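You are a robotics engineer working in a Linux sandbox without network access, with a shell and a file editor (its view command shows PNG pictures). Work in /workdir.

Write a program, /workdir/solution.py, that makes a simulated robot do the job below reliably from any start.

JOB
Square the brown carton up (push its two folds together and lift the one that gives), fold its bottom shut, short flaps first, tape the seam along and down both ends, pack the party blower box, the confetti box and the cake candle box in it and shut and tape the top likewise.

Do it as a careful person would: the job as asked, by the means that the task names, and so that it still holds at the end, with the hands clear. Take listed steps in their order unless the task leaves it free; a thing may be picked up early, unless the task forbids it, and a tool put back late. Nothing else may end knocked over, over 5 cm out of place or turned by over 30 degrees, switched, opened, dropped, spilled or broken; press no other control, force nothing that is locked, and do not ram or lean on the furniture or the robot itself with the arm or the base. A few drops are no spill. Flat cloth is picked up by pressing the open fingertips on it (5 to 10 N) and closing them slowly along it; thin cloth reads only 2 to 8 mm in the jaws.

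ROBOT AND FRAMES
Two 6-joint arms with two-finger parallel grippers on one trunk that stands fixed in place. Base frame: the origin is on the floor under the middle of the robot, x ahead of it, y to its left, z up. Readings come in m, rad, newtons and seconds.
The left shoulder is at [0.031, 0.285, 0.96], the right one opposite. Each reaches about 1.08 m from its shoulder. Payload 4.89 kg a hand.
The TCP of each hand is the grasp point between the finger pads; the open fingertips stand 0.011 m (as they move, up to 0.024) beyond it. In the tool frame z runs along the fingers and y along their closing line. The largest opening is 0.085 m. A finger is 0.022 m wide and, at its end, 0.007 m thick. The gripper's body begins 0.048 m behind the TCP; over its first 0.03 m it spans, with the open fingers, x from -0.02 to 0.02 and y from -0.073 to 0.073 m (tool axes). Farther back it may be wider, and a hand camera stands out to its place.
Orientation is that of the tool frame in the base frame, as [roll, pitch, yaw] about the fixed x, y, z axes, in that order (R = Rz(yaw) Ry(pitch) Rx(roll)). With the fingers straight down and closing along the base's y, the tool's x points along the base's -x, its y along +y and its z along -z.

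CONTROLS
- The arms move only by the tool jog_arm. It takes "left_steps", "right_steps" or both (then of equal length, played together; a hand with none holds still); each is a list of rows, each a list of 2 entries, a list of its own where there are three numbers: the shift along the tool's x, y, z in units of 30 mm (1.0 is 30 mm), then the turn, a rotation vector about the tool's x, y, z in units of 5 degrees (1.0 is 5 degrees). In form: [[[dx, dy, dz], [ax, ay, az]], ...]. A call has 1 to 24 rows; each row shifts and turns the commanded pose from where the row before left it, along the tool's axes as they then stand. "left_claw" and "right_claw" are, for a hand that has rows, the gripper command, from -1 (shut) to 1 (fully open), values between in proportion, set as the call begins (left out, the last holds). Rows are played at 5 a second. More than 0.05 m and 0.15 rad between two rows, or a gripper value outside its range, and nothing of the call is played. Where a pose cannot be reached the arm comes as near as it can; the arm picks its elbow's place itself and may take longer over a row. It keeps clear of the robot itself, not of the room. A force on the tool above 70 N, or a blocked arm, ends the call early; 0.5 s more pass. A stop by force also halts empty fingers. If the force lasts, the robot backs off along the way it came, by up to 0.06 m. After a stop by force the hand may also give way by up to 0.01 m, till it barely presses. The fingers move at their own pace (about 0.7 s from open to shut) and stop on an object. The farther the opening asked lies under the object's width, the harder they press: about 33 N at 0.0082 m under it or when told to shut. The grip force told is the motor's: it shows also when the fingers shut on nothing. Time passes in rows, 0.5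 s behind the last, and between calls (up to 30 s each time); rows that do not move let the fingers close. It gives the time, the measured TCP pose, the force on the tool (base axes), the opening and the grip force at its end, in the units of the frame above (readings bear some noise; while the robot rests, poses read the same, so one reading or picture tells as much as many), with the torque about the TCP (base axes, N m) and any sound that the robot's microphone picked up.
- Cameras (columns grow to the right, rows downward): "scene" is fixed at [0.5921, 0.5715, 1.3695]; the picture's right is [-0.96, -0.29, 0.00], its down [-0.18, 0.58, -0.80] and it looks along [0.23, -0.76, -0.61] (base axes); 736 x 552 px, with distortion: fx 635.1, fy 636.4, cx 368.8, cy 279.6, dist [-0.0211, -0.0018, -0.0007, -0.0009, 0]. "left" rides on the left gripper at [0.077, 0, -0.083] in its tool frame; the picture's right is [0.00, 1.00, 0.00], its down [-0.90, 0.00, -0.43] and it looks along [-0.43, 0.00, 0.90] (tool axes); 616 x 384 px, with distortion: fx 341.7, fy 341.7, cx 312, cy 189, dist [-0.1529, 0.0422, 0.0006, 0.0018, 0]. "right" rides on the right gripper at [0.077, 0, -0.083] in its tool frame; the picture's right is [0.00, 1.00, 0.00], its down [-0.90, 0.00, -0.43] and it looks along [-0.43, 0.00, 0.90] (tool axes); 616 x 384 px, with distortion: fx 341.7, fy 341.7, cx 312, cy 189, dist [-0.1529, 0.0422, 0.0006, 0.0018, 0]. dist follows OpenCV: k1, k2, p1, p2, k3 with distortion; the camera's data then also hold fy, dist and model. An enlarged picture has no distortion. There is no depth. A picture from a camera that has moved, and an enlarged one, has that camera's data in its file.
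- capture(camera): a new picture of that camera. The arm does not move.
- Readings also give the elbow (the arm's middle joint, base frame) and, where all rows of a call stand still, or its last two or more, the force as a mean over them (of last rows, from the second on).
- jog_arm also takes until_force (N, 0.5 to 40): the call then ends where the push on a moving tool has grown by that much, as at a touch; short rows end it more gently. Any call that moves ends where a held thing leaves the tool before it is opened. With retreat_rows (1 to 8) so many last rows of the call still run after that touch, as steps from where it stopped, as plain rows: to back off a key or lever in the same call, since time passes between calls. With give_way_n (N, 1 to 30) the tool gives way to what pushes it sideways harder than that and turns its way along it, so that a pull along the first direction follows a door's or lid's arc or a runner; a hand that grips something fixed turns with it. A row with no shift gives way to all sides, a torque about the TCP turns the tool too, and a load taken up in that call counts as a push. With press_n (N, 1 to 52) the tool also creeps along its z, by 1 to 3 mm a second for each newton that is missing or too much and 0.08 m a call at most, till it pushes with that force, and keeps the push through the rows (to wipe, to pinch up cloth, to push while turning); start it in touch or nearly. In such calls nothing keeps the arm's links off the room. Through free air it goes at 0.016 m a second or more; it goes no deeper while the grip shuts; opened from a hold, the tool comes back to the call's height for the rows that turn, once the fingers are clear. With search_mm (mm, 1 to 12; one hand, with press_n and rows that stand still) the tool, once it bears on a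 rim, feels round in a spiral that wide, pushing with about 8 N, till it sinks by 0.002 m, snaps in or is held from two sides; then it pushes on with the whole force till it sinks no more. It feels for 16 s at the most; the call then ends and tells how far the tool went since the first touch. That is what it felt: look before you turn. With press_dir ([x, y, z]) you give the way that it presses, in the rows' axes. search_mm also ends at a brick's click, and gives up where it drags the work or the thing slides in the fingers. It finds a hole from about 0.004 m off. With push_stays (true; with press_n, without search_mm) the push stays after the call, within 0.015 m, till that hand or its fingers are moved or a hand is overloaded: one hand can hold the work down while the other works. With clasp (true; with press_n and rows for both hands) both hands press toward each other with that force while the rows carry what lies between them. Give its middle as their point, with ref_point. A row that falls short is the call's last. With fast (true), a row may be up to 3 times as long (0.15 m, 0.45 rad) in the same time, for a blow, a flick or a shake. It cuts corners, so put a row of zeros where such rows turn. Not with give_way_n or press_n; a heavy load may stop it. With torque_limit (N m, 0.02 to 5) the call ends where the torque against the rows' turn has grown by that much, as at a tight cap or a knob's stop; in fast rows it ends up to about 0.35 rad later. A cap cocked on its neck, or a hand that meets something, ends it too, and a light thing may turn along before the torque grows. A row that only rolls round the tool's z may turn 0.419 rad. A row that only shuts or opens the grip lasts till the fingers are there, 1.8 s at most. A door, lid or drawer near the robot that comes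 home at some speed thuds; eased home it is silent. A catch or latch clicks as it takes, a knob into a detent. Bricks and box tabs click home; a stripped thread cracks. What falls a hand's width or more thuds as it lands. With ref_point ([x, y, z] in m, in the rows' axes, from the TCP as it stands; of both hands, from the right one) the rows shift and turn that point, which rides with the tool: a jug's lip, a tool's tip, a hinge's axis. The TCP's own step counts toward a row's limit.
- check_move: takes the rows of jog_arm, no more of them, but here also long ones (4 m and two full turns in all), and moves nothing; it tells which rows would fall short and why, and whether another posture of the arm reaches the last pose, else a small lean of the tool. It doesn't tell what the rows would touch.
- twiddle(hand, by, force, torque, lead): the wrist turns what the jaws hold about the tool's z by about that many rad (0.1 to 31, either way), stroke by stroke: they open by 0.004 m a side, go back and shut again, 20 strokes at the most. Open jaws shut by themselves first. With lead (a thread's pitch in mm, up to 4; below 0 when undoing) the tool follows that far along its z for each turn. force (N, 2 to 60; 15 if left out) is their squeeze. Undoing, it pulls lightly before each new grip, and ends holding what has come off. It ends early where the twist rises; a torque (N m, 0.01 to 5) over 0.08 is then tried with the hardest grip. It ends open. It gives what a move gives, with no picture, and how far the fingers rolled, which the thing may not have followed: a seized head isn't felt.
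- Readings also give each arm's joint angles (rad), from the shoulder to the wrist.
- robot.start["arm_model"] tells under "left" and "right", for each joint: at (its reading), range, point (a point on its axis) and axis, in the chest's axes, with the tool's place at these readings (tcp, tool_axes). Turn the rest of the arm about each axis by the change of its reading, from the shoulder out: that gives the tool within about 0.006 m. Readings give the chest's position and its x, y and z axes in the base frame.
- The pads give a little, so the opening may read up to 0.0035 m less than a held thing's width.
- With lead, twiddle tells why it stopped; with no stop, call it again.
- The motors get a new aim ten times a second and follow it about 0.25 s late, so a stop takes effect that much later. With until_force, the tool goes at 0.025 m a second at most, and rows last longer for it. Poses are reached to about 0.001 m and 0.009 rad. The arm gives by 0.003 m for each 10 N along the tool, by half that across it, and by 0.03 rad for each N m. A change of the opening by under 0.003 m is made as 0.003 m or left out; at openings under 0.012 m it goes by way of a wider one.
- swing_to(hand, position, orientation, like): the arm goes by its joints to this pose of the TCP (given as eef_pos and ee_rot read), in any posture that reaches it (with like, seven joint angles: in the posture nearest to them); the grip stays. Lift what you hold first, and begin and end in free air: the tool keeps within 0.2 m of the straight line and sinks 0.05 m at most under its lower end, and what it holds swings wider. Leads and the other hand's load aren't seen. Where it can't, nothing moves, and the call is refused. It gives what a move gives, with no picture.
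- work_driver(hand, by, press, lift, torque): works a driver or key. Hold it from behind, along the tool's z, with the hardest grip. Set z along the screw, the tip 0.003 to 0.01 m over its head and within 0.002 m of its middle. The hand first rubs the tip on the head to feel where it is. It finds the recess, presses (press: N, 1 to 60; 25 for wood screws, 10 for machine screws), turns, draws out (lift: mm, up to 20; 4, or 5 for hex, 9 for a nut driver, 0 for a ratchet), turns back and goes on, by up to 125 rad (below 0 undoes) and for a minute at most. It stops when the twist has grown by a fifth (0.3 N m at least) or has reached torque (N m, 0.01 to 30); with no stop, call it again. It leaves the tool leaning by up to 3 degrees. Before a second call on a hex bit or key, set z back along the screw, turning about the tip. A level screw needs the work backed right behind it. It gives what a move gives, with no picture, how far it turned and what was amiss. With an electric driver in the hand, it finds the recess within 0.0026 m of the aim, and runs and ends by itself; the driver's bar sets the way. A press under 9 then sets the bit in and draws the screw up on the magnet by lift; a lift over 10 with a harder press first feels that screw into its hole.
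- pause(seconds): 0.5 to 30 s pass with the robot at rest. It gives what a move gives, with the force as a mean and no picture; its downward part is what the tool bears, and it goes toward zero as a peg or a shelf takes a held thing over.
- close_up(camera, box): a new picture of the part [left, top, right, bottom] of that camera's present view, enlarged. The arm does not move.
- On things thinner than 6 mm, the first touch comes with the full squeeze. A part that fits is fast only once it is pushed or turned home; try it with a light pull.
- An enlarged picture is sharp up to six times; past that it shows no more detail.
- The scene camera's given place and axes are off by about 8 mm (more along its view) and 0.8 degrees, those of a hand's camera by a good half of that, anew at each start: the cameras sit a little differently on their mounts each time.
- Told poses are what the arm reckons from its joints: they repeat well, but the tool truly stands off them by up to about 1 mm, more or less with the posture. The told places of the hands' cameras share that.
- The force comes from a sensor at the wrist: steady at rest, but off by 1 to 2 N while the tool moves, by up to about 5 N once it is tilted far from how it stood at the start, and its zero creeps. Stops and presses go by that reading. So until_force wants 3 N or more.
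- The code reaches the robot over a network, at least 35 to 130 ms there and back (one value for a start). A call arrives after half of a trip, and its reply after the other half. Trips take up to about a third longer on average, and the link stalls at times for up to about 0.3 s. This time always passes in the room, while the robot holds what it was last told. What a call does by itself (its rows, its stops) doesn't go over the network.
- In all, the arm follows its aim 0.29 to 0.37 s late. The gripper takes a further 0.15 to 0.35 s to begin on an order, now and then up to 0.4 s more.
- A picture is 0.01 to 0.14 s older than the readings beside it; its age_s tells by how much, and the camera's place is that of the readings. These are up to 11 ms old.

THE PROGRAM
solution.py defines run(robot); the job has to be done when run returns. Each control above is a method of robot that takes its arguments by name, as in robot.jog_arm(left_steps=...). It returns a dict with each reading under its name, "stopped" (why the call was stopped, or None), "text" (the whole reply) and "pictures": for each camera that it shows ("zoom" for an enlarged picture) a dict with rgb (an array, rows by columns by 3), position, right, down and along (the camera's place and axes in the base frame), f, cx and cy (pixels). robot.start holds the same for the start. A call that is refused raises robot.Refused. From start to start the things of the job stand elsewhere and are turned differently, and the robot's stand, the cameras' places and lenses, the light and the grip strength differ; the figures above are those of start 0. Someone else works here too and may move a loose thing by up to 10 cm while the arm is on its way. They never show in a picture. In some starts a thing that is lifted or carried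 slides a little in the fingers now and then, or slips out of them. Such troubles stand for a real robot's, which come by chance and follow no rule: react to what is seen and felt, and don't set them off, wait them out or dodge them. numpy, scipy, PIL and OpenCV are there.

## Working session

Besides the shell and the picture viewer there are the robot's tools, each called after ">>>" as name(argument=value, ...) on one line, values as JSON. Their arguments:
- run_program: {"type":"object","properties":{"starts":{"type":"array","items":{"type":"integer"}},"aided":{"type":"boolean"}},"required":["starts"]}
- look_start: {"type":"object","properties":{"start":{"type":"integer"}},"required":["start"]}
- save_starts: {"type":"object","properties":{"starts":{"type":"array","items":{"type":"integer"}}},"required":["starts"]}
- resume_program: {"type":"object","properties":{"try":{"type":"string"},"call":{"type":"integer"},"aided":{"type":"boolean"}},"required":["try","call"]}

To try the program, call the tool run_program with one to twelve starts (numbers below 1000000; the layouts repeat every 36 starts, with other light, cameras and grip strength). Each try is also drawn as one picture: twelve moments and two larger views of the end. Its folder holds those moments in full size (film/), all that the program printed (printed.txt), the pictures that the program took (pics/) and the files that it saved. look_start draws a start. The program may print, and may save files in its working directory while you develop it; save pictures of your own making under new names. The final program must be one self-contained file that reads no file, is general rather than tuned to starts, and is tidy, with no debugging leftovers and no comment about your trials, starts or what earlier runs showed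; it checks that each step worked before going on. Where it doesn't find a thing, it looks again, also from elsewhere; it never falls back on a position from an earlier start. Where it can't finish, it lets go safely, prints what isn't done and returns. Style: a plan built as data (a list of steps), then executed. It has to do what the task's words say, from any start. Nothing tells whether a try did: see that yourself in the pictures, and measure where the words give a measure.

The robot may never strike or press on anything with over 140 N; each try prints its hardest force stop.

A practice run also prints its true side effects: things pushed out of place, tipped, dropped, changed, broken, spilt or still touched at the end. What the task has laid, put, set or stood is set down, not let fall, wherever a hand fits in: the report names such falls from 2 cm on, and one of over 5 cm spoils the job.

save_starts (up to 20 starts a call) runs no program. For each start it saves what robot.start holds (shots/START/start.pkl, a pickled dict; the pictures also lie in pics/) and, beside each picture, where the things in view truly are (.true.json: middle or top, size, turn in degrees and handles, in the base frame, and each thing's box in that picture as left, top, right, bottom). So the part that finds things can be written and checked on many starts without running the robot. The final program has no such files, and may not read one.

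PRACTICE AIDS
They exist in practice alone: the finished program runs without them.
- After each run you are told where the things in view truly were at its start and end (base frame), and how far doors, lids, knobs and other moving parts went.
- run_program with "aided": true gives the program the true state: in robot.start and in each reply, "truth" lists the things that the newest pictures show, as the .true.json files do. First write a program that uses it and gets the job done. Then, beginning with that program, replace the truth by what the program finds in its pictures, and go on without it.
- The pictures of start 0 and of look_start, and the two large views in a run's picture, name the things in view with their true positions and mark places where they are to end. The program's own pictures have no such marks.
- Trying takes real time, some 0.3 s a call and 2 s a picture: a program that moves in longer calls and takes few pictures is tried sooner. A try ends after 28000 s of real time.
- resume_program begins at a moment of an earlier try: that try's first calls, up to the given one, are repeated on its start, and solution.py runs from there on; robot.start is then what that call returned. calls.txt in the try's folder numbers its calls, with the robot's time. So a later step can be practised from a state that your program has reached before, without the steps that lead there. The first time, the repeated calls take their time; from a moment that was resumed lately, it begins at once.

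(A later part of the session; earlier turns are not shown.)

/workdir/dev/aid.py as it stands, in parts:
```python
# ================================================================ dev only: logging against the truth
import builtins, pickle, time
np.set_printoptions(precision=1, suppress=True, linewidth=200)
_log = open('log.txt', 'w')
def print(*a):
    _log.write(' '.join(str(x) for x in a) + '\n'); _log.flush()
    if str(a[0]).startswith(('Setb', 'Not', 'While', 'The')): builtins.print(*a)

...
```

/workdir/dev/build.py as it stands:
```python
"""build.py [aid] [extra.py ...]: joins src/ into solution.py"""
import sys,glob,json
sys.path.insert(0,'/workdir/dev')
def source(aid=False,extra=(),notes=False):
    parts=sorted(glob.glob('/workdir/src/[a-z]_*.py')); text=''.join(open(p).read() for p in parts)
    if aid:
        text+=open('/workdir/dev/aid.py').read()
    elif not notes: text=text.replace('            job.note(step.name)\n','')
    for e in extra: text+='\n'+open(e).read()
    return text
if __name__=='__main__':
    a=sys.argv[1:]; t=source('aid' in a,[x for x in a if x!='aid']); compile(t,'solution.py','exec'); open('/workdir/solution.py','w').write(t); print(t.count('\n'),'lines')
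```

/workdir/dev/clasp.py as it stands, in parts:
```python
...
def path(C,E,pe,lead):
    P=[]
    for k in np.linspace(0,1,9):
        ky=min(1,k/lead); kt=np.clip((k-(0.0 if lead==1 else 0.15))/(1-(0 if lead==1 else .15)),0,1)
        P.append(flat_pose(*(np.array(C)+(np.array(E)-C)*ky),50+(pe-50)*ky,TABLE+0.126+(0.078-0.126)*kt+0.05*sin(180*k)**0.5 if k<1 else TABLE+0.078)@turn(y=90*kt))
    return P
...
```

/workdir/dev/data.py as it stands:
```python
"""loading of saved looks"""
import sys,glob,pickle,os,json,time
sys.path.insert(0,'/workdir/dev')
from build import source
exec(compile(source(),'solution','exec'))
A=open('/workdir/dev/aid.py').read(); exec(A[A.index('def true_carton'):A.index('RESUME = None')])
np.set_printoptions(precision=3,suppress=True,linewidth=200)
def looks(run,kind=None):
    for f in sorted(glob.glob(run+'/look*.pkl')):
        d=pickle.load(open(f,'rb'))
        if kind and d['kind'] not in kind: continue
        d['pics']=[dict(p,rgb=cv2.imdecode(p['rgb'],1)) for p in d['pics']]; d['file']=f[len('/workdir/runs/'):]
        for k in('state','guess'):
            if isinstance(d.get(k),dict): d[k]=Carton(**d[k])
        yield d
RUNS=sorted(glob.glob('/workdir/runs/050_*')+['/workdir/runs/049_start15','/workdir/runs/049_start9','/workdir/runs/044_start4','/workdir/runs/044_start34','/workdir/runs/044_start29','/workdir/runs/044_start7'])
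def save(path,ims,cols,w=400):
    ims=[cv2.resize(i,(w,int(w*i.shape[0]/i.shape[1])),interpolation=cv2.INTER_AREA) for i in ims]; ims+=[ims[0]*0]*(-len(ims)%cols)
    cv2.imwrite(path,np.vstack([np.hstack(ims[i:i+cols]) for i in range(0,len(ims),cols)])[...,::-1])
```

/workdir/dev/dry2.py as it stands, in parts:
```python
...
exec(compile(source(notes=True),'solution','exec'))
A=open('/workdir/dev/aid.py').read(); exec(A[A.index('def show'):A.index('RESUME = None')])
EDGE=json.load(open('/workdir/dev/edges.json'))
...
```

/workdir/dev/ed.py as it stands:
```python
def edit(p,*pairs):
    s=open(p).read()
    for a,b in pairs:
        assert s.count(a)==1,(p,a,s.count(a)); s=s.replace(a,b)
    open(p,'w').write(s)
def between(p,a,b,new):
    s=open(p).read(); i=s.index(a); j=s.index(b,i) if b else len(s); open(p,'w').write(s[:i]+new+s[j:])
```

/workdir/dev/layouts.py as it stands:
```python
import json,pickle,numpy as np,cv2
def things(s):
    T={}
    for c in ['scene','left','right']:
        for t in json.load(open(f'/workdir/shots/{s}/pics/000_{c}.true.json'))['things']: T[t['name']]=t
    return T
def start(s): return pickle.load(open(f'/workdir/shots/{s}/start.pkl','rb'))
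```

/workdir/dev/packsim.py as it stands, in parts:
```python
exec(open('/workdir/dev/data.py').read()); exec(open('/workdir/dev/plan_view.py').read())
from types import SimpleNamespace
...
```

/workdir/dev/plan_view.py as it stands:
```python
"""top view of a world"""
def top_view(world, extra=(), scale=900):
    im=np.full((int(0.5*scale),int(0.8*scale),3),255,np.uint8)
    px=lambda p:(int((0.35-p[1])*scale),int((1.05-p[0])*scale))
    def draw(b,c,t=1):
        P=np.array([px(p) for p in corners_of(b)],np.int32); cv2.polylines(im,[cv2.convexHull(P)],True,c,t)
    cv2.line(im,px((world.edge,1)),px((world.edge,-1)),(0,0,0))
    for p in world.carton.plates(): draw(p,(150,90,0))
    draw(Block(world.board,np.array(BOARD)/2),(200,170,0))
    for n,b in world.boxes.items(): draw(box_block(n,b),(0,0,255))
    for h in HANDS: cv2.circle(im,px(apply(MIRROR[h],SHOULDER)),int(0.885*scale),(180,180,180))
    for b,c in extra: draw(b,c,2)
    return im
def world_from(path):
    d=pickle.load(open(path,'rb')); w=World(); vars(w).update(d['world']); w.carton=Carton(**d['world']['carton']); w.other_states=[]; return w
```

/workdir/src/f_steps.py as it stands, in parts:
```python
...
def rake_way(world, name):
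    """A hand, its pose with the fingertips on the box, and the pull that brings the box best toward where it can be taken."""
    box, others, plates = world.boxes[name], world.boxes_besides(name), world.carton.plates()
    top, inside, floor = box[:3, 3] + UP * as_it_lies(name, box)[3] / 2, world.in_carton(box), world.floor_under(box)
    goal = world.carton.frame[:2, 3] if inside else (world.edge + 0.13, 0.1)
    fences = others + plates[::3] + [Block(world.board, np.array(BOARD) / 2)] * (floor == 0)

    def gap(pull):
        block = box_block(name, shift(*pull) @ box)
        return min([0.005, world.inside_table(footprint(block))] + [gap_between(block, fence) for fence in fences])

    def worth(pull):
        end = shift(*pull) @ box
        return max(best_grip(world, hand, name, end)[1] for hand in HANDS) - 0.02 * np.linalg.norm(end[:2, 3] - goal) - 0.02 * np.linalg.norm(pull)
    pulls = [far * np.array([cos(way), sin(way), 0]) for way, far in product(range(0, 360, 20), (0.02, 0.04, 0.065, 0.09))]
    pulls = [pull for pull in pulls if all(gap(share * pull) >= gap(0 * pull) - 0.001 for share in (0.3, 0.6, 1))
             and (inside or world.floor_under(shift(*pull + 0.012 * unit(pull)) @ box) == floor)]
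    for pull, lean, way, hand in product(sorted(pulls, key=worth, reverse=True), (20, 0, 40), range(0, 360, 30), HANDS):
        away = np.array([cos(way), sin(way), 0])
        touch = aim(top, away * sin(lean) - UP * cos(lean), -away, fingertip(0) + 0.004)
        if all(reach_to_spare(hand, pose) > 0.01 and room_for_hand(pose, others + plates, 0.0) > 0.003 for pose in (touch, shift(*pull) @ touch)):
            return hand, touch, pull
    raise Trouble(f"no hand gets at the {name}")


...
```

```bash
cd /workdir; export OMP_NUM_THREADS=1 OPENBLAS_NUM_THREADS=1; cat > /tmp/e.py <<'E'
import sys; sys.path.insert(0,'/workdir/dev')
from ed import *
edit('src/f_steps.py',('* (floor == 0)','* int(floor == 0)'))
edit('dev/aid.py',("    if str(a[0]).startswith(","    if sys.exc_info()[0] not in (None, Trouble): _log.write('!! BUG ' + traceback.format_exc()[-700:]); builtins.print('!! BUG')\n    if str(a[0]).startswith("),('import builtins, pickle, time','import builtins, pickle, time, sys, traceback'))
E
python3 /tmp/e.py; rm -f /tmp/fail_*; time python3 dev/packsim.py 8
```

```text
0 R R R || 
1 l70 R l70 R R || * kl40(1s) l70 R l70 R R
2 R R l70 R || 
3 l70 R R l70 R || 
4 l70 R l70 R R || * kl90(1s) R l70 R R
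5 l70 R l70 R l70 R || 
6 R R R || 
7 R R R || 
8 l70 R l70 R R || 
9 R R R || * kl40(1s) R R R
10 R R R || * kl65(1s) R R R
11 R R R || 
12 l70 R R l70 R || 
13 l70 R R l70 R || 
14 R R R || 
15 l70 R kl90(0s) l70 R R || l70 R kl90(0s) l70 R * l70 R | * kl40(0s) l70 R kl90(0s) l70 R R | * kl65(1s) R kl90(0s) l70 R R | * kl40(0s) l70 R kl90(0s) l70 R l70 R | * l70 R kl90(0s) l70 R R | l70 R kl90(0s) l70 R * l70 R
16 R l70 R R || 
17 l70 R l70 R l70 R || 
18 R R R || 
19 l70 R l70 R R || 
20 R R R || 
21 R R R || 
22 R R l70 R || 
23 l70 R R l70 R || 
24 l70 R l70 R R || 
25 R R R || 
26 R l70 R R || 
27 R R l70 R || 
28 R l70 R R || 
29 R kl90(0s) R R || R kl90(0s) R * R | R * kl90(0s) R R | * R kl90(0s) R R | R kl90(0s) R * R | R * kl90(0s) R R | R * kr20(0s) kr20(0s) kr20(0s) kr20(0s) kl20(0s) kl20(0s) STUCK | * R kl90(0s) R R
30 l70 R l70 R R || 
31 R R R || 
32 R R R || 
33 l70 R l70 R l70 R || l70 R l70 R * kl20(0s) kl20(0s) kl20(0s) kl20(0s) kl20(0s) kl20(0s) STUCK
34 l70 R l70 R R || 
35 R R R || 
real	2m3.568s
user	4m4.777s
sys	0m0.167s
```

```bash
cd /workdir; export OMP_NUM_THREADS=1 OPENBLAS_NUM_THREADS=1; time python3 dev/dry2.py 2>&1 | cut -c1-230; python3 dev/build.py aid
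```

```text
 0 t=752 chk 7 calls 260 pics 66 cpu 4 C(0.72 -0.20) 
 1 t=817 chk 5 calls 290 pics 70 cpu 6 C(0.70 -0.20) 
 2 t=791 chk 7 calls 276 pics 68 cpu 5 C(0.72 -0.20) 
 3 t=820 chk 7 calls 290 pics 70 cpu 5 C(0.70 -0.20) 
 4 t=815 chk 5 calls 290 pics 70 cpu 6 C(0.70 -0.20) 
 5 t=870 chk 5 calls 310 pics 72 cpu 6 C(0.78 -0.20) 
 6 t=750 chk 9 calls 259 pics 66 cpu 4 C(0.70 -0.20) pack the party blower box: relb 0.346
 7 t=748 chk 8 calls 259 pics 66 cpu 4 C(0.70 -0.25) stand it up, bottom on top: rstand 0.026
 8 t=838 chk 7 calls 295 pics 70 cpu 5 C(0.78 -0.23) check the top's tape: relb 0.280
 9 t=754 chk 7 calls 259 pics 66 cpu 4 C(0.70 -0.25) 
10 t=776 chk 7 calls 265 pics 66 cpu 4 C(0.70 -0.20) 
11 t=776 chk 7 calls 265 pics 66 cpu 4 C(0.70 -0.20) 
12 t=809 chk 5 calls 290 pics 70 cpu 5 C(0.70 -0.20) 
13 t=821 chk 5 calls 291 pics 70 cpu 7 C(0.70 -0.20) 
14 t=747 chk 7 calls 259 pics 66 cpu 4 C(0.70 -0.20) 
15 t=929 chk 5 calls 326 pics 79 cpu 7 C(0.78 -0.20) pack the party blower box: relb 0.328
16 t=781 chk 5 calls 274 pics 68 cpu 5 C(0.70 -0.20) 
17 t=858 chk 5 calls 305 pics 72 cpu 8 C(0.70 -0.20) 
18 t=759 chk 7 calls 263 pics 66 cpu 4 C(0.72 -0.20) 
19 t=821 chk 5 calls 291 pics 70 cpu 6 C(0.70 -0.20) 
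20 t=749 chk 7 calls 261 pics 66 cpu 4 C(0.70 -0.20) 
21 t=756 chk 7 calls 260 pics 66 cpu 4 C(0.70 -0.20) 
22 t=787 chk 7 calls 275 pics 68 cpu 5 C(0.72 -0.20) pack the cake candle box: relb 0.310
23 t=827 chk 7 calls 290 pics 70 cpu 6 C(0.72 -0.20) 
24 t=832 chk 7 calls 290 pics 70 cpu 5 C(0.70 -0.20) 
25 t=749 chk 8 calls 259 pics 66 cpu 4 C(0.70 -0.22) 
26 t=784 chk 7 calls 276 pics 68 cpu 5 C(0.70 -0.20) 
27 t=809 chk 5 calls 279 pics 68 cpu 5 C(0.70 -0.20) 
28 t=786 chk 7 calls 274 pics 68 cpu 5 C(0.70 -0.20) 
29 t=822 chk 7 calls 284 pics 73 cpu 5 C(0.78 -0.20) pack the confetti box: relb 0.260
30 t=830 chk 5 calls 294 pics 70 cpu 5 C(0.72 -0.20) 
31 t=750 chk 8 calls 259 pics 66 cpu 4 C(0.70 -0.23) 
32 t=756 chk 8 calls 259 pics 66 cpu 4 C(0.70 -0.23) 
33 t=850 chk 5 calls 304 pics 72 cpu 8 C(0.72 -0.20) pack the party blower box: relb 0.340 | pack the cake candle box: relb 0.243
34 t=813 chk 5 calls 291 pics 70 cpu 5 C(0.72 -0.20) square the carton up: rgun 0.000
35 t=754 chk 8 calls 261 pics 66 cpu 4 C(0.70 -0.24) stand it up, bottom on top: rstand 0.028
1860 lines
real	1m35.058s
user	3m3.092s
sys	0m1.810s
```

>>> run_program(starts=[1008,1009,1010,1011,1013,1014,1016,1018,1019,1020,1023,1031], aided=true)

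```text
start 1008: the program ran to its end; ended at 1036 s after 414 calls; force stops 0; side effects: none; picture: runs/052_start1008/film.png
truly, at the start (base frame, m): brown carton middle [0.791, -0.22, 0.742], turned -100.0 degrees; party blower box middle [0.815, 0.094, 0.768], turned -176.0 degrees; brown carton inside top [0.747, -0.212, 0.818], turned -100.0 degrees; confetti box middle [0.825, 0.0, 0.767], turned -172.0 degrees; cake candle box middle [0.805, 0.189, 0.763], turned -176.0 degrees; brown carton back bottom flap middle [0.677, -0.351, 0.751], turned to 0.0 degrees (shut 90.0, open 0.0); brown carton back wall middle [0.764, -0.367, 0.751], turned to 178.0 degrees (shut 90.0, open 0.0); brown carton back top flap middle [0.852, -0.383, 0.751], turned to 0.0 degrees (shut 90.0, open 0.0); brown carton front bottom flap middle [0.704, -0.204, 0.742], turned to 0.0 degrees (shut 90.0, open 0.0); brown carton left bottom flap middle [0.714, -0.17, 0.748], turned to 0.0 degrees (shut 90.0, open 0.0); brown carton left wall middle [0.797, -0.185, 0.748], turned to 2.0 degrees (shut 90.0, open 0.0); brown carton front top flap middle [0.878, -0.235, 0.742], turned to 0.0 degrees (shut 90.0, open 0.0); brown carton left top flap middle [0.881, -0.2, 0.748], turned to 0.0 degrees (shut 90.0, open 0.0); red tape gun middle [0.898, -0.586, 0.769], turned 5.0 degrees; order board middle [0.815, 0.094, 0.745], turned -174.0 degrees
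truly, at the end (base frame, m): brown carton middle [0.781, -0.136, 0.792], turned -40.0 degrees
truly, parts that move: brown carton back bottom flap turns from 90 (shut) to 0 (open) degrees: 0 at the start, -9.7 to 90.4 on the way, 90 at the end; brown carton back wall turns from 90 (shut) to 0 (open) degrees: 178 at the start, 45.2 to 178 on the way, 91.5 at the end; brown carton back top flap turns from 90 (shut) to 0 (open) degrees: 0 at the start, -63.4 to 90.3 on the way, 90.3 at the end; brown carton front bottom flap turns from 90 (shut) to 0 (open) degrees: 0 at the start, -1.5 to 90.4 on the way, 90 at the end; brown carton left bottom flap turns from 90 (shut) to 0 (open) degrees: 0 at the start, 0 to 160 on the way, 89.7 at the end; brown carton left wall turns from 90 (shut) to 0 (open) degrees: 2 at the start, 2 to 134.8 on the way, 88.5 at the end; brown carton front top flap turns from 90 (shut) to 0 (open) degrees: 0 at the start, -59 to 90.3 on the way, 90.3 at the end; brown carton left top flap turns from 90 (shut) to 0 (open) degrees: 0 at the start, -0.9 to 162 on the way, 90 at the end
Setback while trying to stand it up, bottom on top: the carton does not stand at the work place.
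The carton is packed and taped.

start 1009: the program ran to its end; ended at 1135 s after 489 calls; force stops 0; side effects: none; picture: runs/052_start1009/film.png
truly, at the start (base frame, m): brown carton middle [0.749, -0.073, 0.742], turned -108.0 degrees; party blower box middle [0.797, 0.234, 0.768], turned -23.0 degrees; brown carton inside top [0.706, -0.06, 0.818], turned -108.0 degrees; confetti box middle [0.831, 0.323, 0.767], turned -19.0 degrees; cake candle box middle [0.762, 0.146, 0.763], turned -23.0 degrees; brown carton back bottom flap middle [0.619, -0.189, 0.751], turned to 0.0 degrees (shut 90.0, open 0.0); brown carton right bottom flap middle [0.612, -0.224, 0.744], turned to -0.0 degrees (shut 90.0, open 0.0); brown carton back wall middle [0.703, -0.216, 0.751], turned to 178.0 degrees (shut 90.0, open 0.0); brown carton right wall middle [0.693, -0.25, 0.744], turned to 2.0 degrees (shut 90.0, open 0.0); brown carton front bottom flap middle [0.664, -0.046, 0.742], turned to 0.0 degrees (shut 90.0, open 0.0); order board middle [0.797, 0.234, 0.745], turned -21.0 degrees; brown carton right top flap middle [0.774, -0.275, 0.744], turned to -0.0 degrees (shut 90.0, open 0.0); brown carton back top flap middle [0.788, -0.243, 0.751], turned to 0.0 degrees (shut 90.0, open 0.0); brown carton left bottom flap middle [0.679, -0.014, 0.748], turned to 0.0 degrees (shut 90.0, open 0.0)
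truly, at the end (base frame, m): brown carton middle [0.728, -0.134, 0.792], turned -38.0 degrees; brown carton back top flap middle [0.66, -0.228, 0.843], turned to 90.3 degrees (shut 90.0, open 0.0); brown carton back wall middle [0.637, -0.258, 0.792], turned to 91.9 degrees (shut 90.0, open 0.0)
truly, parts that move: brown carton back bottom flap turns from 90 (shut) to 0 (open) degrees: 0 at the start, -9.4 to 90.4 on the way, 90 at the end; brown carton right bottom flap turns from 90 (shut) to 0 (open) degrees: -0 at the start, -0 to 172 on the way, 89.7 at the end; brown carton back wall turns from 90 (shut) to 0 (open) degrees: 178 at the start, 45 to 178 on the way, 91.9 at the end; brown carton right wall turns from 90 (shut) to 0 (open) degrees: 2 at the start, 2 to 135 on the way, 88.1 at the end; brown carton front bottom flap turns from 90 (shut) to 0 (open) degrees: 0 at the start, -1.5 to 90.3 on the way, 90 at the end; brown carton right top flap turns from 90 (shut) to 0 (open) degrees: -0 at the start, -0 to 168 on the way, 90 at the end; brown carton back top flap turns from 90 (shut) to 0 (open) degrees: 0 at the start, -63.3 to 90.3 on the way, 90.3 at the end; brown carton left bottom flap turns from 90 (shut) to 0 (open) degrees: 0 at the start, 0 to 160.3 on the way, 89.7 at the end
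Setback while trying to pack the confetti box: the confetti box has slipped out of the fingers.
Setback while trying to tape the top: the tape gun's handle has slipped out of the fingers.
The carton is packed and taped.

start 1010: the program ran to its end; ended at 503 s after 234 calls; force stops 0; side effects: none; picture: runs/052_start1010/film.png
truly, at the start (base frame, m): brown carton middle [0.828, -0.171, 0.742], turned -101.0 degrees; party blower box middle [0.821, 0.138, 0.768], turned -178.0 degrees; brown carton inside top [0.785, -0.163, 0.818], turned -101.0 degrees; confetti box middle [0.826, 0.044, 0.767], turned -174.0 degrees; cake candle box middle [0.815, 0.233, 0.763], turned -178.0 degrees; brown carton back bottom flap middle [0.713, -0.302, 0.751], turned to 0.0 degrees (shut 90.0, open 0.0); brown carton right bottom flap middle [0.711, -0.338, 0.744], turned to -0.0 degrees (shut 90.0, open 0.0); brown carton front bottom flap middle [0.741, -0.155, 0.742], turned to 0.0 degrees (shut 90.0, open 0.0); brown carton back wall middle [0.801, -0.319, 0.751], turned to 178.0 degrees (shut 90.0, open 0.0); brown carton left bottom flap middle [0.751, -0.121, 0.748], turned to 0.0 degrees (shut 90.0, open 0.0); brown carton left wall middle [0.835, -0.137, 0.748], turned to 2.0 degrees (shut 90.0, open 0.0); brown carton back top flap middle [0.888, -0.335, 0.751], turned to 0.0 degrees (shut 90.0, open 0.0); brown carton front top flap middle [0.916, -0.188, 0.742], turned to 0.0 degrees (shut 90.0, open 0.0); brown carton left top flap middle [0.918, -0.153, 0.748], turned to 0.0 degrees (shut 90.0, open 0.0); order board middle [0.821, 0.138, 0.745], turned -177.0 degrees
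truly, at the end (base frame, m): brown carton middle [0.66, -0.234, 0.866], turned -41.0 degrees; party blower box middle [0.821, 0.138, 0.768], turned -178.0 degrees; brown carton inside top [0.711, -0.176, 0.911], turned -41.0 degrees; confetti box middle [0.826, 0.044, 0.767], turned -174.0 degrees; cake candle box middle [0.815, 0.233, 0.763], turned -178.0 degrees; brown carton front bottom flap middle [0.66, -0.234, 0.955], turned to 0.0 degrees (shut 90.0, open 0.0); brown carton left bottom flap middle [0.651, -0.143, 0.951], turned to 0.4 degrees (shut 90.0, open 0.0); brown carton right bottom flap middle [0.819, -0.29, 0.951], turned to -0.0 degrees (shut 90.0, open 0.0)
truly, parts that move: brown carton back bottom flap turns from 90 (shut) to 0 (open) degrees: 0 at the start, -9.4 to 1 on the way, 0.9 at the end; brown carton right bottom flap turns from 90 (shut) to 0 (open) degrees: -0 at the start, -0 to -0 on the way, -0 at the end; brown carton front bottom flap turns from 90 (shut) to 0 (open) degrees: 0 at the start, 0 to 0 on the way, 0 at the end; brown carton back wall turns from 90 (shut) to 0 (open) degrees: 178 at the start, 75.5 to 178 on the way, 127.1 at the end; brown carton left bottom flap turns from 90 (shut) to 0 (open) degrees: 0 at the start, 0 to 0.4 on the way, 0.4 at the end; brown carton left wall turns from 90 (shut) to 0 (open) degrees: 2 at the start, 2 to 104.5 on the way, 52.9 at the end; brown carton back top flap turns from 90 (shut) to 0 (open) degrees: 0 at the start, 0 to 0.1 on the way, 0.1 at the end; brown carton front top flap turns from 90 (shut) to 0 (open) degrees: 0 at the start, 0 to 2.3 on the way, 0.8 at the end
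Setback while trying to stand it up, bottom on top: the carton is not as it should be.
Setback while trying to stand it up, bottom on top: there is no place to look from.
Setback while trying to make it stay square: a hand has met something on its way in.
Setback while trying to stand it up, bottom on top: there is no place to look from.
Setback while trying to stand it up, bottom on top: there is no place to look from.
Setback while trying to stand it up, bottom on top: there is no place to look from.
Setback while trying to stand it up, bottom on top: there is no place to look from.
Not done: stand it up, bottom on top; make it stay square; fold the bottom's short flaps; fold the bottom's long flaps; tape the bottom; put the tape gun back after the bottom; check the bottom's tape; tip the carton on its side; stand it on its bottom; spread the long flaps; pack the party blower box; pack the confetti box; pack the cake candle box; fold the top's short flaps; fold the top's long flaps; tape the top; put the tape gun back after the top; check the top's tape; take the hands away.

start 1011: the program ran to its end; ended at 680 s after 301 calls; force stops 0; side effects: none; picture: runs/052_start1011/film.png
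truly, at the start (base frame, m): brown carton middle [0.723, -0.207, 0.742], turned -70.0 degrees; party blower box middle [0.859, 0.123, 0.768], turned 166.0 degrees; brown carton inside top [0.681, -0.222, 0.818], turned -70.0 degrees; confetti box middle [0.838, 0.03, 0.767], turned 170.0 degrees; cake candle box middle [0.88, 0.215, 0.763], turned 166.0 degrees; brown carton back bottom flap middle [0.689, -0.378, 0.751], turned to 0.0 degrees (shut 90.0, open 0.0); brown carton right bottom flap middle [0.704, -0.41, 0.744], turned to -0.0 degrees (shut 90.0, open 0.0); brown carton back wall middle [0.773, -0.348, 0.751], turned to 178.0 degrees (shut 90.0, open 0.0); brown carton right wall middle [0.785, -0.382, 0.744], turned to 2.0 degrees (shut 90.0, open 0.0); brown carton front bottom flap middle [0.639, -0.237, 0.742], turned to 0.0 degrees (shut 90.0, open 0.0); brown carton left bottom flap middle [0.631, -0.202, 0.748], turned to 0.0 degrees (shut 90.0, open 0.0); brown carton left wall middle [0.711, -0.174, 0.748], turned to 2.0 degrees (shut 90.0, open 0.0); brown carton back top flap middle [0.857, -0.319, 0.751], turned to 0.0 degrees (shut 90.0, open 0.0); brown carton right top flap middle [0.865, -0.353, 0.744], turned to -0.0 degrees (shut 90.0, open 0.0); brown carton front top flap middle [0.806, -0.177, 0.742], turned to 0.0 degrees (shut 90.0, open 0.0); brown carton left top flap middle [0.791, -0.146, 0.748], turned to 0.0 degrees (shut 90.0, open 0.0)
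truly, at the end (base frame, m): brown carton middle [0.626, -0.254, 0.866], turned -33.0 degrees; party blower box middle [0.859, 0.123, 0.768], turned 166.0 degrees; brown carton inside top [0.668, -0.19, 0.911], turned -33.0 degrees; confetti box middle [0.838, 0.03, 0.767], turned 170.0 degrees; cake candle box middle [0.88, 0.215, 0.763], turned 166.0 degrees; brown carton front bottom flap middle [0.642, -0.228, 0.94], turned to 53.3 degrees (shut 90.0, open 0.0); brown carton left bottom flap middle [0.608, -0.153, 0.914], turned to 88.9 degrees (shut 90.0, open 0.0); brown carton right bottom flap middle [0.733, -0.23, 0.912], turned to 92.5 degrees (shut 90.0, open 0.0); brown carton front top flap middle [0.626, -0.254, 0.778], turned to -0.0 degrees (shut 90.0, open 0.0); brown carton back bottom flap middle [0.698, -0.154, 0.94], turned to 53.3 degrees (shut 90.0, open 0.0)
truly, parts that move: brown carton back bottom flap turns from 90 (shut) to 0 (open) degrees: 0 at the start, -9.4 to 90.4 on the way, 53.3 at the end; brown carton right bottom flap turns from 90 (shut) to 0 (open) degrees: -0 at the start, -0 to 172 on the way, 92.5 at the end; brown carton back wall turns from 90 (shut) to 0 (open) degrees: 178 at the start, 45 to 178 on the way, 92.6 at the end; brown carton right wall turns from 90 (shut) to 0 (open) degrees: 2 at the start, 2 to 135 on the way, 87.4 at the end; brown carton front bottom flap turns from 90 (shut) to 0 (open) degrees: 0 at the start, -1.3 to 90.3 on the way, 53.3 at the end; brown carton left bottom flap turns from 90 (shut) to 0 (open) degrees: 0 at the start, 0 to 159.9 on the way, 88.9 at the end; brown carton left wall turns from 90 (shut) to 0 (open) degrees: 2 at the start, 2 to 135 on the way, 87.4 at the end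; brown carton back top flap turns from 90 (shut) to 0 (open) degrees: 0 at the start, 0 to 1.7 on the way, 1.4 at the end
Setback while trying to tape the bottom: the tape gun's handle has slipped out of the fingers.
Setback while trying to tape the bottom: the tape gun's handle has slipped out of the fingers.
Setback while trying to tape the bottom: the tape gun's handle has slipped out of the fingers.
Setback while trying to tape the bottom: the tape gun does not lie flat.
Setback while trying to tape the bottom: the tape gun is out of reach.
Setback while trying to tape the bottom: the tape gun is out of reach.
Not done: tape the bottom; put the tape gun back after the bottom; check the bottom's tape; tip the carton on its side; stand it on its bottom; spread the long flaps; pack the party blower box; pack the confetti box; pack the cake candle box; fold the top's short flaps; fold the top's long flaps; tape the top; put the tape gun back after the top; check the top's tape; take the hands away.

start 1013: the program ran to its end; ended at 1053 s after 440 calls; force stops 0; side effects: none; picture: runs/052_start1013/film.png
truly, at the start (base frame, m): brown carton middle [0.82, -0.094, 0.742], turned -97.0 degrees; party blower box middle [0.887, 0.204, 0.768], turned 140.0 degrees; brown carton inside top [0.776, -0.089, 0.818], turned -97.0 degrees; confetti box middle [0.828, 0.13, 0.767], turned 144.0 degrees; cake candle box middle [0.947, 0.278, 0.763], turned 140.0 degrees; order board middle [0.887, 0.204, 0.745], turned 141.0 degrees; brown carton back bottom flap middle [0.714, -0.232, 0.751], turned to 0.0 degrees (shut 90.0, open 0.0); brown carton right bottom flap middle [0.714, -0.267, 0.744], turned to -0.0 degrees (shut 90.0,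 open 0.0); brown carton front bottom flap middle [0.732, -0.083, 0.742], turned to 0.0 degrees (shut 90.0, open 0.0); brown carton left bottom flap middle [0.74, -0.049, 0.748], turned to 0.0 degrees (shut 90.0, open 0.0); brown carton back wall middle [0.802, -0.243, 0.751], turned to 178.0 degrees (shut 90.0, open 0.0); brown carton right wall middle [0.798, -0.278, 0.744], turned to 2.0 degrees (shut 90.0, open 0.0)
truly, at the end (base frame, m): brown carton middle [0.835, -0.157, 0.792], turned -40.0 degrees; party blower box middle [0.887, 0.204, 0.768], turned 140.0 degrees; confetti box middle [0.828, 0.13, 0.767], turned 144.0 degrees; cake candle box middle [0.947, 0.278, 0.763], turned 140.0 degrees; brown carton back top flap middle [0.739, -0.277, 0.881], turned to 1.2 degrees (shut 90.0, open 0.0)
truly, parts that move: brown carton back bottom flap turns from 90 (shut) to 0 (open) degrees: 0 at the start, -9.8 to 90.5 on the way, 90.3 at the end; brown carton right bottom flap turns from 90 (shut) to 0 (open) degrees: -0 at the start, -0 to 172 on the way, 90 at the end; brown carton front bottom flap turns from 90 (shut) to 0 (open) degrees: 0 at the start, -1.5 to 90.4 on the way, 90.3 at the end; brown carton left bottom flap turns from 90 (shut) to 0 (open) degrees: 0 at the start, 0 to 159.6 on the way, 90 at the end; brown carton back wall turns from 90 (shut) to 0 (open) degrees: 178 at the start, 45.3 to 178 on the way, 91.4 at the end; brown carton right wall turns from 90 (shut) to 0 (open) degrees: 2 at the start, 2 to 134.7 on the way, 88.6 at the end; brown carton left wall turns from 90 (shut) to 0 (open) degrees: 2 at the start, 2 to 134.7 on the way, 88.6 at the end; brown carton left top flap turns from 90 (shut) to 0 (open) degrees: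 0 at the start, -0.9 to 0 on the way, -0.9 at the end
Setback while trying to stand it up, bottom on top: the carton does not stand at the work place.
Setback while trying to put the tape gun back after the bottom: the tape gun's handle has slipped out of the fingers.
Setback while trying to put the tape gun back after the bottom: a hand has met something on its way in.
While letting go: a move ended early: out of reach.
Setback while trying to spread the long flaps: a hand has met something on its way in.
Setback while trying to spread the long flaps: a hand has met something on its way in.
Setback while trying to spread the long flaps: a hand has met something on its way in.
Setback while trying to spread the long flaps: a hand has met something on its way in.
Setback while trying to spread the long flaps: a hand has met something on its way in.
Setback while trying to spread the long flaps: a hand has met something on its way in.
Not done: spread the long flaps; pack the party blower box; pack the confetti box; pack the cake candle box; fold the top's short flaps; fold the top's long flaps; tape the top; put the tape gun back after the top; check the top's tape; take the hands away.

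start 1014: the program ran to its end; ended at 902 s after 379 calls; force stops 0; side effects: none; picture: runs/052_start1014/film.png
truly, at the start (base frame, m): brown carton middle [0.794, -0.175, 0.742], turned -90.0 degrees; party blower box middle [0.731, 0.145, 0.768], turned -155.0 degrees; brown carton inside top [0.749, -0.175, 0.818], turned -90.0 degrees; confetti box middle [0.774, 0.06, 0.767], turned -151.0 degrees; cake candle box middle [0.688, 0.229, 0.763], turned -155.0 degrees; brown carton back bottom flap middle [0.705, -0.325, 0.751], turned to 0.0 degrees (shut 90.0, open 0.0); brown carton back wall middle [0.794, -0.325, 0.751], turned to 178.0 degrees (shut 90.0, open 0.0); order board middle [0.731, 0.145, 0.745], turned -153.0 degrees; brown carton front bottom flap middle [0.705, -0.175, 0.742], turned to 0.0 degrees (shut 90.0, open 0.0); brown carton back top flap middle [0.883, -0.325, 0.751], turned to 0.0 degrees (shut 90.0, open 0.0); brown carton left bottom flap middle [0.708, -0.14, 0.748], turned to 0.0 degrees (shut 90.0, open 0.0); brown carton left wall middle [0.793, -0.14, 0.748], turned to 2.0 degrees (shut 90.0, open 0.0); brown carton front top flap middle [0.882, -0.175, 0.742], turned to 0.0 degrees (shut 90.0, open 0.0); red tape gun middle [0.898, -0.547, 0.769], turned 14.0 degrees; brown carton left top flap middle [0.878, -0.14, 0.748], turned to 0.0 degrees (shut 90.0, open 0.0)
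truly, at the end (base frame, m): brown carton middle [0.753, -0.138, 0.792], turned -41.0 degrees; brown carton back top flap middle [0.68, -0.227, 0.843], turned to 90.3 degrees (shut 90.0, open 0.0); brown carton back wall middle [0.655, -0.256, 0.792], turned to 91.1 degrees (shut 90.0, open 0.0)
truly, parts that move: brown carton back bottom flap turns from 90 (shut) to 0 (open) degrees: 0 at the start, -10.6 to 90.5 on the way, 90 at the end; brown carton back wall turns from 90 (shut) to 0 (open) degrees: 178 at the start, 45 to 178 on the way, 91.1 at the end; brown carton front bottom flap turns from 90 (shut) to 0 (open) degrees: 0 at the start, -1.5 to 90.4 on the way, 90 at the end; brown carton back top flap turns from 90 (shut) to 0 (open) degrees: 0 at the start, -64.4 to 90.3 on the way, 90.3 at the end; brown carton left bottom flap turns from 90 (shut) to 0 (open) degrees: 0 at the start, 0 to 158.6 on the way, 89.7 at the end; brown carton left wall turns from 90 (shut) to 0 (open) degrees: 2 at the start, 2 to 135 on the way, 88.9 at the end; brown carton front top flap turns from 90 (shut) to 0 (open) degrees: 0 at the start, -58.1 to 90.4 on the way, 90.3 at the end; brown carton left top flap turns from 90 (shut) to 0 (open) degrees: 0 at the start, -0.9 to 163.5 on the way, 90 at the end
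The carton is packed and taped.

start 1016: the program ran to its end; ended at 1269 s after 541 calls; force stops 0; side effects: none; picture: runs/052_start1016/film.png
truly, at the start (base frame, m): party blower box middle [0.85, 0.1, 0.768], turned -31.0 degrees; brown carton inside top [0.856, -0.196, 0.818], turned -118.0 degrees; confetti box middle [0.897, 0.183, 0.767], turned -27.0 degrees; cake candle box middle [0.804, 0.017, 0.763], turned -31.0 degrees; brown carton back bottom flap middle [0.747, -0.308, 0.751], turned to 0.0 degrees (shut 90.0, open 0.0); brown carton right bottom flap middle [0.734, -0.341, 0.744], turned to -0.0 degrees (shut 90.0, open 0.0); brown carton back wall middle [0.826, -0.35, 0.751], turned to 178.0 degrees (shut 90.0, open 0.0); brown carton right wall middle [0.809, -0.381, 0.744], turned to 2.0 degrees (shut 90.0, open 0.0); brown carton front bottom flap middle [0.817, -0.176, 0.742], turned to 0.0 degrees (shut 90.0, open 0.0); brown carton left bottom flap middle [0.836, -0.146, 0.748], turned to 0.0 degrees (shut 90.0, open 0.0); brown carton right top flap middle [0.884, -0.42, 0.744], turned to -0.0 degrees (shut 90.0, open 0.0); order board middle [0.85, 0.1, 0.745], turned -29.0 degrees; brown carton back top flap middle [0.904, -0.391, 0.751], turned to 0.0 degrees (shut 90.0, open 0.0); brown carton left wall middle [0.912, -0.186, 0.748], turned to 2.0 degrees (shut 90.0, open 0.0)
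truly, at the end (base frame, m): brown carton middle [0.813, -0.155, 0.792], turned -41.0 degrees; confetti box middle [0.763, -0.217, 0.795], turned 49.0 degrees; cake candle box middle [0.764, -0.216, 0.823], turned 49.0 degrees; brown carton back top flap middle [0.737, -0.251, 0.866], turned to 53.3 degrees (shut 90.0, open 0.0)
truly, parts that move: brown carton back bottom flap turns from 90 (shut) to 0 (open) degrees: 0 at the start, -9.5 to 90.4 on the way, 90.1 at the end; brown carton right bottom flap turns from 90 (shut) to 0 (open) degrees: -0 at the start, -0 to 172 on the way, 89.8 at the end; brown carton back wall turns from 90 (shut) to 0 (open) degrees: 178 at the start, 45 to 178 on the way, 92.5 at the end; brown carton right wall turns from 90 (shut) to 0 (open) degrees: 2 at the start, 2 to 135 on the way, 87.5 at the end; brown carton front bottom flap turns from 90 (shut) to 0 (open) degrees: 0 at the start, -1.4 to 90.3 on the way, 90.1 at the end; brown carton left bottom flap turns from 90 (shut) to 0 (open) degrees: 0 at the start, 0 to 159.6 on the way, 89.8 at the end; brown carton right top flap turns from 90 (shut) to 0 (open) degrees: -0 at the start, -0 to 165.3 on the way, 88.8 at the end; brown carton back top flap turns from 90 (shut) to 0 (open) degrees: 0 at the start, -65.9 to 90.3 on the way, 53.3 at the end
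Setback while trying to pack the confetti box: a hand has met something on its way in.
Setback while trying to tape the top: the tape gun's handle has slipped out of the fingers.
Setback while trying to tape the top: the tape gun's handle was not between the fingers, which read 0.046 m.
Setback while trying to tape the top: the tape gun's handle was not between the fingers, which read 0.046 m.
Setback while trying to tape the top: the tape gun's handle was not between the fingers, which read 0.046 m.
Setback while trying to tape the top: the tape gun's handle was not between the fingers, which read 0.046 m.
Setback while trying to tape the top: the tape gun's handle was not between the fingers, which read 0.046 m.
Not done: tape the top; put the tape gun back after the top; check the top's tape; take the hands away.

start 1018: the program ran to its end; ended at 930 s after 384 calls; force stops 0; side effects: none; picture: runs/052_start1018/film.png
truly, at the start (base frame, m): brown carton middle [0.776, -0.15, 0.742], turned -88.0 degrees; party blower box middle [0.797, 0.16, 0.768], turned 42.0 degrees; brown carton inside top [0.731, -0.152, 0.818], turned -88.0 degrees; confetti box middle [0.732, 0.229, 0.767], turned 46.0 degrees; cake candle box middle [0.862, 0.091, 0.763], turned 42.0 degrees; brown carton back bottom flap middle [0.692, -0.303, 0.751], turned to 0.0 degrees (shut 90.0, open 0.0); brown carton back wall middle [0.781, -0.3, 0.751], turned to 178.0 degrees (shut 90.0, open 0.0); order board middle [0.797, 0.16, 0.745], turned 43.0 degrees; brown carton back top flap middle [0.87, -0.297, 0.751], turned to 0.0 degrees (shut 90.0, open 0.0); brown carton front bottom flap middle [0.687, -0.154, 0.742], turned to 0.0 degrees (shut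 90.0, open 0.0); brown carton left bottom flap middle [0.69, -0.118, 0.748], turned to 0.0 degrees (shut 90.0, open 0.0); red tape gun middle [0.861, -0.544, 0.769], turned -5.0 degrees; brown carton left wall middle [0.775, -0.115, 0.748], turned to 2.0 degrees (shut 90.0, open 0.0); brown carton front top flap middle [0.865, -0.147, 0.742], turned to 0.0 degrees (shut 90.0, open 0.0); brown carton left top flap middle [0.859, -0.112, 0.748], turned to 0.0 degrees (shut 90.0, open 0.0)
truly, at the end (base frame, m): brown carton middle [0.75, -0.139, 0.792], turned -41.0 degrees; brown carton back top flap middle [0.677, -0.229, 0.843], turned to 90.3 degrees (shut 90.0, open 0.0); brown carton back wall middle [0.652, -0.258, 0.792], turned to 91.5 degrees (shut 90.0, open 0.0)
truly, parts that move: brown carton back bottom flap turns from 90 (shut) to 0 (open) degrees: 0 at the start, -9.3 to 90.5 on the way, 90 at the end; brown carton back wall turns from 90 (shut) to 0 (open) degrees: 178 at the start, 45 to 178 on the way, 91.5 at the end; brown carton back top flap turns from 90 (shut) to 0 (open) degrees: 0 at the start, -63.4 to 90.4 on the way, 90.3 at the end; brown carton front bottom flap turns from 90 (shut) to 0 (open) degrees: 0 at the start, -1 to 90.4 on the way, 90 at the end; brown carton left bottom flap turns from 90 (shut) to 0 (open) degrees: 0 at the start, 0 to 159.7 on the way, 89.7 at the end; brown carton left wall turns from 90 (shut) to 0 (open) degrees: 2 at the start, 2 to 135 on the way, 88.5 at the end; brown carton front top flap turns from 90 (shut) to 0 (open) degrees: 0 at the start, -58.5 to 90.4 on the way, 90.3 at the end; brown carton left top flap turns from 90 (shut) to 0 (open) degrees: 0 at the start, -0.9 to 163.3 on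 the way, 90 at the end
The carton is packed and taped.

start 1019: the program ran to its end; ended at 922 s after 383 calls; force stops 0; side effects: none; picture: runs/052_start1019/film.png
truly, at the start (base frame, m): brown carton middle [0.744, -0.195, 0.742], turned -102.0 degrees; party blower box middle [0.78, 0.061, 0.768], turned 74.0 degrees; brown carton inside top [0.701, -0.186, 0.818], turned -102.0 degrees; confetti box middle [0.688, 0.085, 0.767], turned 78.0 degrees; cake candle box middle [0.872, 0.038, 0.763], turned 74.0 degrees; order board middle [0.78, 0.061, 0.745], turned 76.0 degrees; brown carton back bottom flap middle [0.627, -0.323, 0.751], turned to 0.0 degrees (shut 90.0, open 0.0); brown carton right bottom flap middle [0.623, -0.358, 0.744], turned to -0.0 degrees (shut 90.0, open 0.0); brown carton back wall middle [0.714, -0.341, 0.751], turned to 178.0 degrees (shut 90.0, open 0.0); brown carton right wall middle [0.706, -0.376, 0.744], turned to 2.0 degrees (shut 90.0, open 0.0); brown carton front bottom flap middle [0.657, -0.176, 0.742], turned to 0.0 degrees (shut 90.0, open 0.0); brown carton back top flap middle [0.801, -0.36, 0.751], turned to 0.0 degrees (shut 90.0, open 0.0); brown carton left bottom flap middle [0.669, -0.143, 0.748], turned to 0.0 degrees (shut 90.0, open 0.0); brown carton right top flap middle [0.79, -0.393, 0.744], turned to -0.0 degrees (shut 90.0, open 0.0); brown carton left wall middle [0.752, -0.16, 0.748], turned to 2.0 degrees (shut 90.0, open 0.0); brown carton front top flap middle [0.831, -0.213, 0.742], turned to 0.0 degrees (shut 90.0, open 0.0)
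truly, at the end (base frame, m): brown carton middle [0.758, -0.135, 0.792], turned -41.0 degrees; brown carton back top flap middle [0.683, -0.223, 0.843], turned to 90.3 degrees (shut 90.0, open 0.0); brown carton back wall middle [0.658, -0.252, 0.792], turned to 90.3 degrees (shut 90.0, open 0.0)
truly, parts that move: brown carton back bottom flap turns from 90 (shut) to 0 (open) degrees: 0 at the start, -9.2 to 90.5 on the way, 90 at the end; brown carton right bottom flap turns from 90 (shut) to 0 (open) degrees: -0 at the start, -0 to 172 on the way, 89.7 at the end; brown carton back wall turns from 90 (shut) to 0 (open) degrees: 178 at the start, 45 to 178 on the way, 90.3 at the end; brown carton right wall turns from 90 (shut) to 0 (open) degrees: 2 at the start, 2 to 135 on the way, 89.7 at the end; brown carton front bottom flap turns from 90 (shut) to 0 (open) degrees: 0 at the start, 0 to 90.5 on the way, 90 at the end; brown carton back top flap turns from 90 (shut) to 0 (open) degrees: 0 at the start, -64.7 to 90.3 on the way, 90.3 at the end; brown carton left bottom flap turns from 90 (shut) to 0 (open) degrees: 0 at the start, 0 to 158.3 on the way, 89.7 at the end; brown carton right top flap turns from 90 (shut) to 0 (open) degrees: -0 at the start, -0 to 165.4 on the way, 90 at the end
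The carton is packed and taped.

start 1020: the program ran to its end; ended at 1625 s after 685 calls; force stops 0; side effects: none; picture: runs/052_start1020/film.png
truly, at the start (base frame, m): brown carton middle [0.826, -0.127, 0.742], turned -89.0 degrees; party blower box middle [0.788, 0.166, 0.768], turned 136.0 degrees; brown carton inside top [0.781, -0.128, 0.818], turned -89.0 degrees; confetti box middle [0.724, 0.096, 0.767], turned 140.0 degrees; cake candle box middle [0.852, 0.236, 0.763], turned 136.0 degrees; brown carton back bottom flap middle [0.74, -0.279, 0.751], turned to 0.0 degrees (shut 90.0, open 0.0); brown carton back wall middle [0.829, -0.277, 0.751], turned to 178.0 degrees (shut 90.0, open 0.0); brown carton front bottom flap middle [0.737, -0.129, 0.742], turned to 0.0 degrees (shut 90.0, open 0.0); order board middle [0.788, 0.166, 0.745], turned 138.0 degrees; brown carton left bottom flap middle [0.74, -0.094, 0.748], turned to 0.0 degrees (shut 90.0, open 0.0); brown carton left wall middle [0.825, -0.092, 0.748], turned to 2.0 degrees (shut 90.0, open 0.0); brown carton back top flap middle [0.918, -0.275, 0.751], turned to 0.0 degrees (shut 90.0, open 0.0); brown carton front top flap middle [0.914, -0.125, 0.742], turned to 0.0 degrees (shut 90.0, open 0.0); red tape gun middle [0.833, -0.56, 0.769], turned -25.0 degrees; brown carton left top flap middle [0.91, -0.09, 0.748], turned to 0.0 degrees (shut 90.0, open 0.0)
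truly, at the end (base frame, m): brown carton middle [0.749, -0.117, 0.792], turned -35.0 degrees; brown carton back top flap middle [0.685, -0.214, 0.843], turned to 90.3 degrees (shut 90.0, open 0.0)
truly, parts that move: brown carton back bottom flap turns from 90 (shut) to 0 (open) degrees: 0 at the start, -9.3 to 90.5 on the way, 90 at the end; brown carton back wall turns from 90 (shut) to 0 (open) degrees: 178 at the start, 45 to 178 on the way, 91 at the end; brown carton front bottom flap turns from 90 (shut) to 0 (open) degrees: 0 at the start, 0 to 90.6 on the way, 90 at the end; brown carton left bottom flap turns from 90 (shut) to 0 (open) degrees: 0 at the start, 0 to 159.6 on the way, 89.7 at the end; brown carton left wall turns from 90 (shut) to 0 (open) degrees: 2 at the start, 2 to 135 on the way, 89 at the end; brown carton back top flap turns from 90 (shut) to 0 (open) degrees: 0 at the start, -66.5 to 90.9 on the way, 90.3 at the end; brown carton front top flap turns from 90 (shut) to 0 (open) degrees: 0 at the start, -55.2 to 90.7 on the way, 90.3 at the end; brown carton left top flap turns from 90 (shut) to 0 (open) degrees: 0 at the start, -0.9 to 161.4 on the way, 90 at the end
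Setback while trying to pack the party blower box: the party blower box has slipped out of the fingers.
Setback while trying to tape the top: a push met nothing.
Setback while trying to tape the top: the tape gun's handle is not gripped at the right place.
Setback while trying to check the top's tape: no tape shows on stretch 1 of the seam, stretch 2 of the seam, stretch 3 of the seam, stretch 4 of the seam, stretch 5 of the seam, the left end.
The carton is packed and taped.

start 1023: the program ran to its end; ended at 1160 s after 483 calls; force stops 0; side effects: none; picture: runs/052_start1023/film.png
truly, at the start (base frame, m): party blower box middle [0.896, 0.188, 0.768], turned -97.0 degrees; brown carton inside top [0.829, -0.122, 0.818], turned -115.0 degrees; confetti box middle [0.99, 0.178, 0.767], turned -93.0 degrees; cake candle box middle [0.801, 0.197, 0.763], turned -97.0 degrees; brown carton back bottom flap middle [0.725, -0.238, 0.751], turned to 0.0 degrees (shut 90.0, open 0.0); brown carton right bottom flap middle [0.714, -0.272, 0.744], turned to -0.0 degrees (shut 90.0, open 0.0); brown carton right wall middle [0.791, -0.308, 0.744], turned to 2.0 degrees (shut 90.0, open 0.0); brown carton back wall middle [0.806, -0.276, 0.751], turned to 178.0 degrees (shut 90.0, open 0.0); brown carton front bottom flap middle [0.789, -0.103, 0.742], turned to 0.0 degrees (shut 90.0, open 0.0)
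truly, at the end (base frame, m): brown carton middle [0.835, -0.135, 0.792], turned -40.0 degrees
truly, parts that move: brown carton back bottom flap turns from 90 (shut) to 0 (open) degrees: 0 at the start, -9.7 to 90.5 on the way, 90 at the end; brown carton right bottom flap turns from 90 (shut) to 0 (open) degrees: -0 at the start, -0 to 172 on the way, 90 at the end; brown carton right wall turns from 90 (shut) to 0 (open) degrees: 2 at the start, 2 to 135 on the way, 89 at the end; brown carton back wall turns from 90 (shut) to 0 (open) degrees: 178 at the start, 45 to 178 on the way, 91 at the end; brown carton front bottom flap turns from 90 (shut) to 0 (open) degrees: 0 at the start, 0 to 90.4 on the way, 90 at the end; brown carton left bottom flap turns from 90 (shut) to 0 (open) degrees: 0 at the start, 0 to 160.2 on the way, 89.7 at the end; brown carton left wall turns from 90 (shut) to 0 (open) degrees: 2 at the start, 2 to 135 on the way, 89 at the end; brown carton left top flap turns from 90 (shut) to 0 (open) degrees: 0 at the start, -0.9 to 162.8 on the way, 90 at the end
The carton is packed and taped.

start 1031: the program ran to its end; ended at 798 s after 333 calls; force stops 0; side effects: none; picture: runs/052_start1031/film.png
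truly, at the start (base frame, m): brown carton middle [0.84, -0.214, 0.742], turned -98.0 degrees; party blower box middle [0.847, 0.102, 0.768], turned 126.0 degrees; brown carton inside top [0.796, -0.208, 0.818], turned -98.0 degrees; confetti box middle [0.771, 0.044, 0.767], turned 130.0 degrees; cake candle box middle [0.922, 0.159, 0.763], turned 126.0 degrees; brown carton back bottom flap middle [0.731, -0.35, 0.751], turned to 0.0 degrees (shut 90.0, open 0.0); brown carton right bottom flap middle [0.73, -0.386, 0.744], turned to -0.0 degrees (shut 90.0, open 0.0); brown carton front bottom flap middle [0.752, -0.202, 0.742], turned to 0.0 degrees (shut 90.0, open 0.0); brown carton left bottom flap middle [0.761, -0.168, 0.748], turned to 0.0 degrees (shut 90.0, open 0.0); brown carton back wall middle [0.819, -0.363, 0.751], turned to 178.0 degrees (shut 90.0, open 0.0); brown carton left wall middle [0.845, -0.18, 0.748], turned to 2.0 degrees (shut 90.0, open 0.0); brown carton back top flap middle [0.907, -0.375, 0.751], turned to 0.0 degrees (shut 90.0, open 0.0)
truly, at the end (base frame, m): brown carton middle [0.677, -0.28, 0.866], turned -40.0 degrees; party blower box middle [0.847, 0.102, 0.768], turned 126.0 degrees; brown carton inside top [0.727, -0.221, 0.911], turned -40.0 degrees; confetti box middle [0.771, 0.044, 0.767], turned 130.0 degrees; cake candle box middle [0.922, 0.159, 0.763], turned 126.0 degrees; brown carton front bottom flap middle [0.702, -0.251, 0.917], turned to 90.4 degrees (shut 90.0, open 0.0); brown carton left bottom flap middle [0.671, -0.175, 0.913], turned to 91.0 degrees (shut 90.0, open 0.0); brown carton right bottom flap middle [0.785, -0.269, 0.912], turned to 92.3 degrees (shut 90.0, open 0.0)
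truly, parts that move: brown carton back bottom flap turns from 90 (shut) to 0 (open) degrees: 0 at the start, -9.5 to 90.4 on the way, 90.4 at the end; brown carton right bottom flap turns from 90 (shut) to 0 (open) degrees: -0 at the start, -0 to 172 on the way, 92.3 at the end; brown carton front bottom flap turns from 90 (shut) to 0 (open) degrees: 0 at the start, -0.4 to 90.4 on the way, 90.4 at the end; brown carton left bottom flap turns from 90 (shut) to 0 (open) degrees: 0 at the start, 0 to 158.7 on the way, 91 at the end; brown carton back wall turns from 90 (shut) to 0 (open) degrees: 178 at the start, 45 to 178 on the way, 91.2 at the end; brown carton left wall turns from 90 (shut) to 0 (open) degrees: 2 at the start, 2 to 135 on the way, 88.8 at the end; brown carton back top flap turns from 90 (shut) to 0 (open) degrees: 0 at the start, -0.1 to 1.6 on the way, 1.5 at the end; brown carton left top flap turns from 90 (shut) to 0 (open) degrees: 0 at the start, -1 to 0 on the way, -0.9 at the end
Setback while trying to make it stay square: a hand has met something on its way in.
Setback while trying to put the tape gun back after the bottom: the tape gun's handle has slipped out of the fingers.
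Setback while trying to put the tape gun back after the bottom: the tape gun's handle was not between the fingers, which read 0.046 m.
Setback while trying to put the tape gun back after the bottom: the tape gun's handle was not between the fingers, which read 0.046 m.
Setback while trying to put the tape gun back after the bottom: the tape gun's handle was not between the fingers, which read 0.046 m.
Setback while trying to put the tape gun back after the bottom: the tape gun's handle was not between the fingers, which read 0.046 m.
Setback while trying to put the tape gun back after the bottom: the tape gun's handle was not between the fingers, which read 0.046 m.
Not done: put the tape gun back after the bottom; check the bottom's tape; tip the carton on its side; stand it on its bottom; spread the long flaps; pack the party blower box; pack the confetti box; pack the cake candle box; fold the top's short flaps; fold the top's long flaps; tape the top; put the tape gun back after the top; check the top's tape; take the hands away.
```

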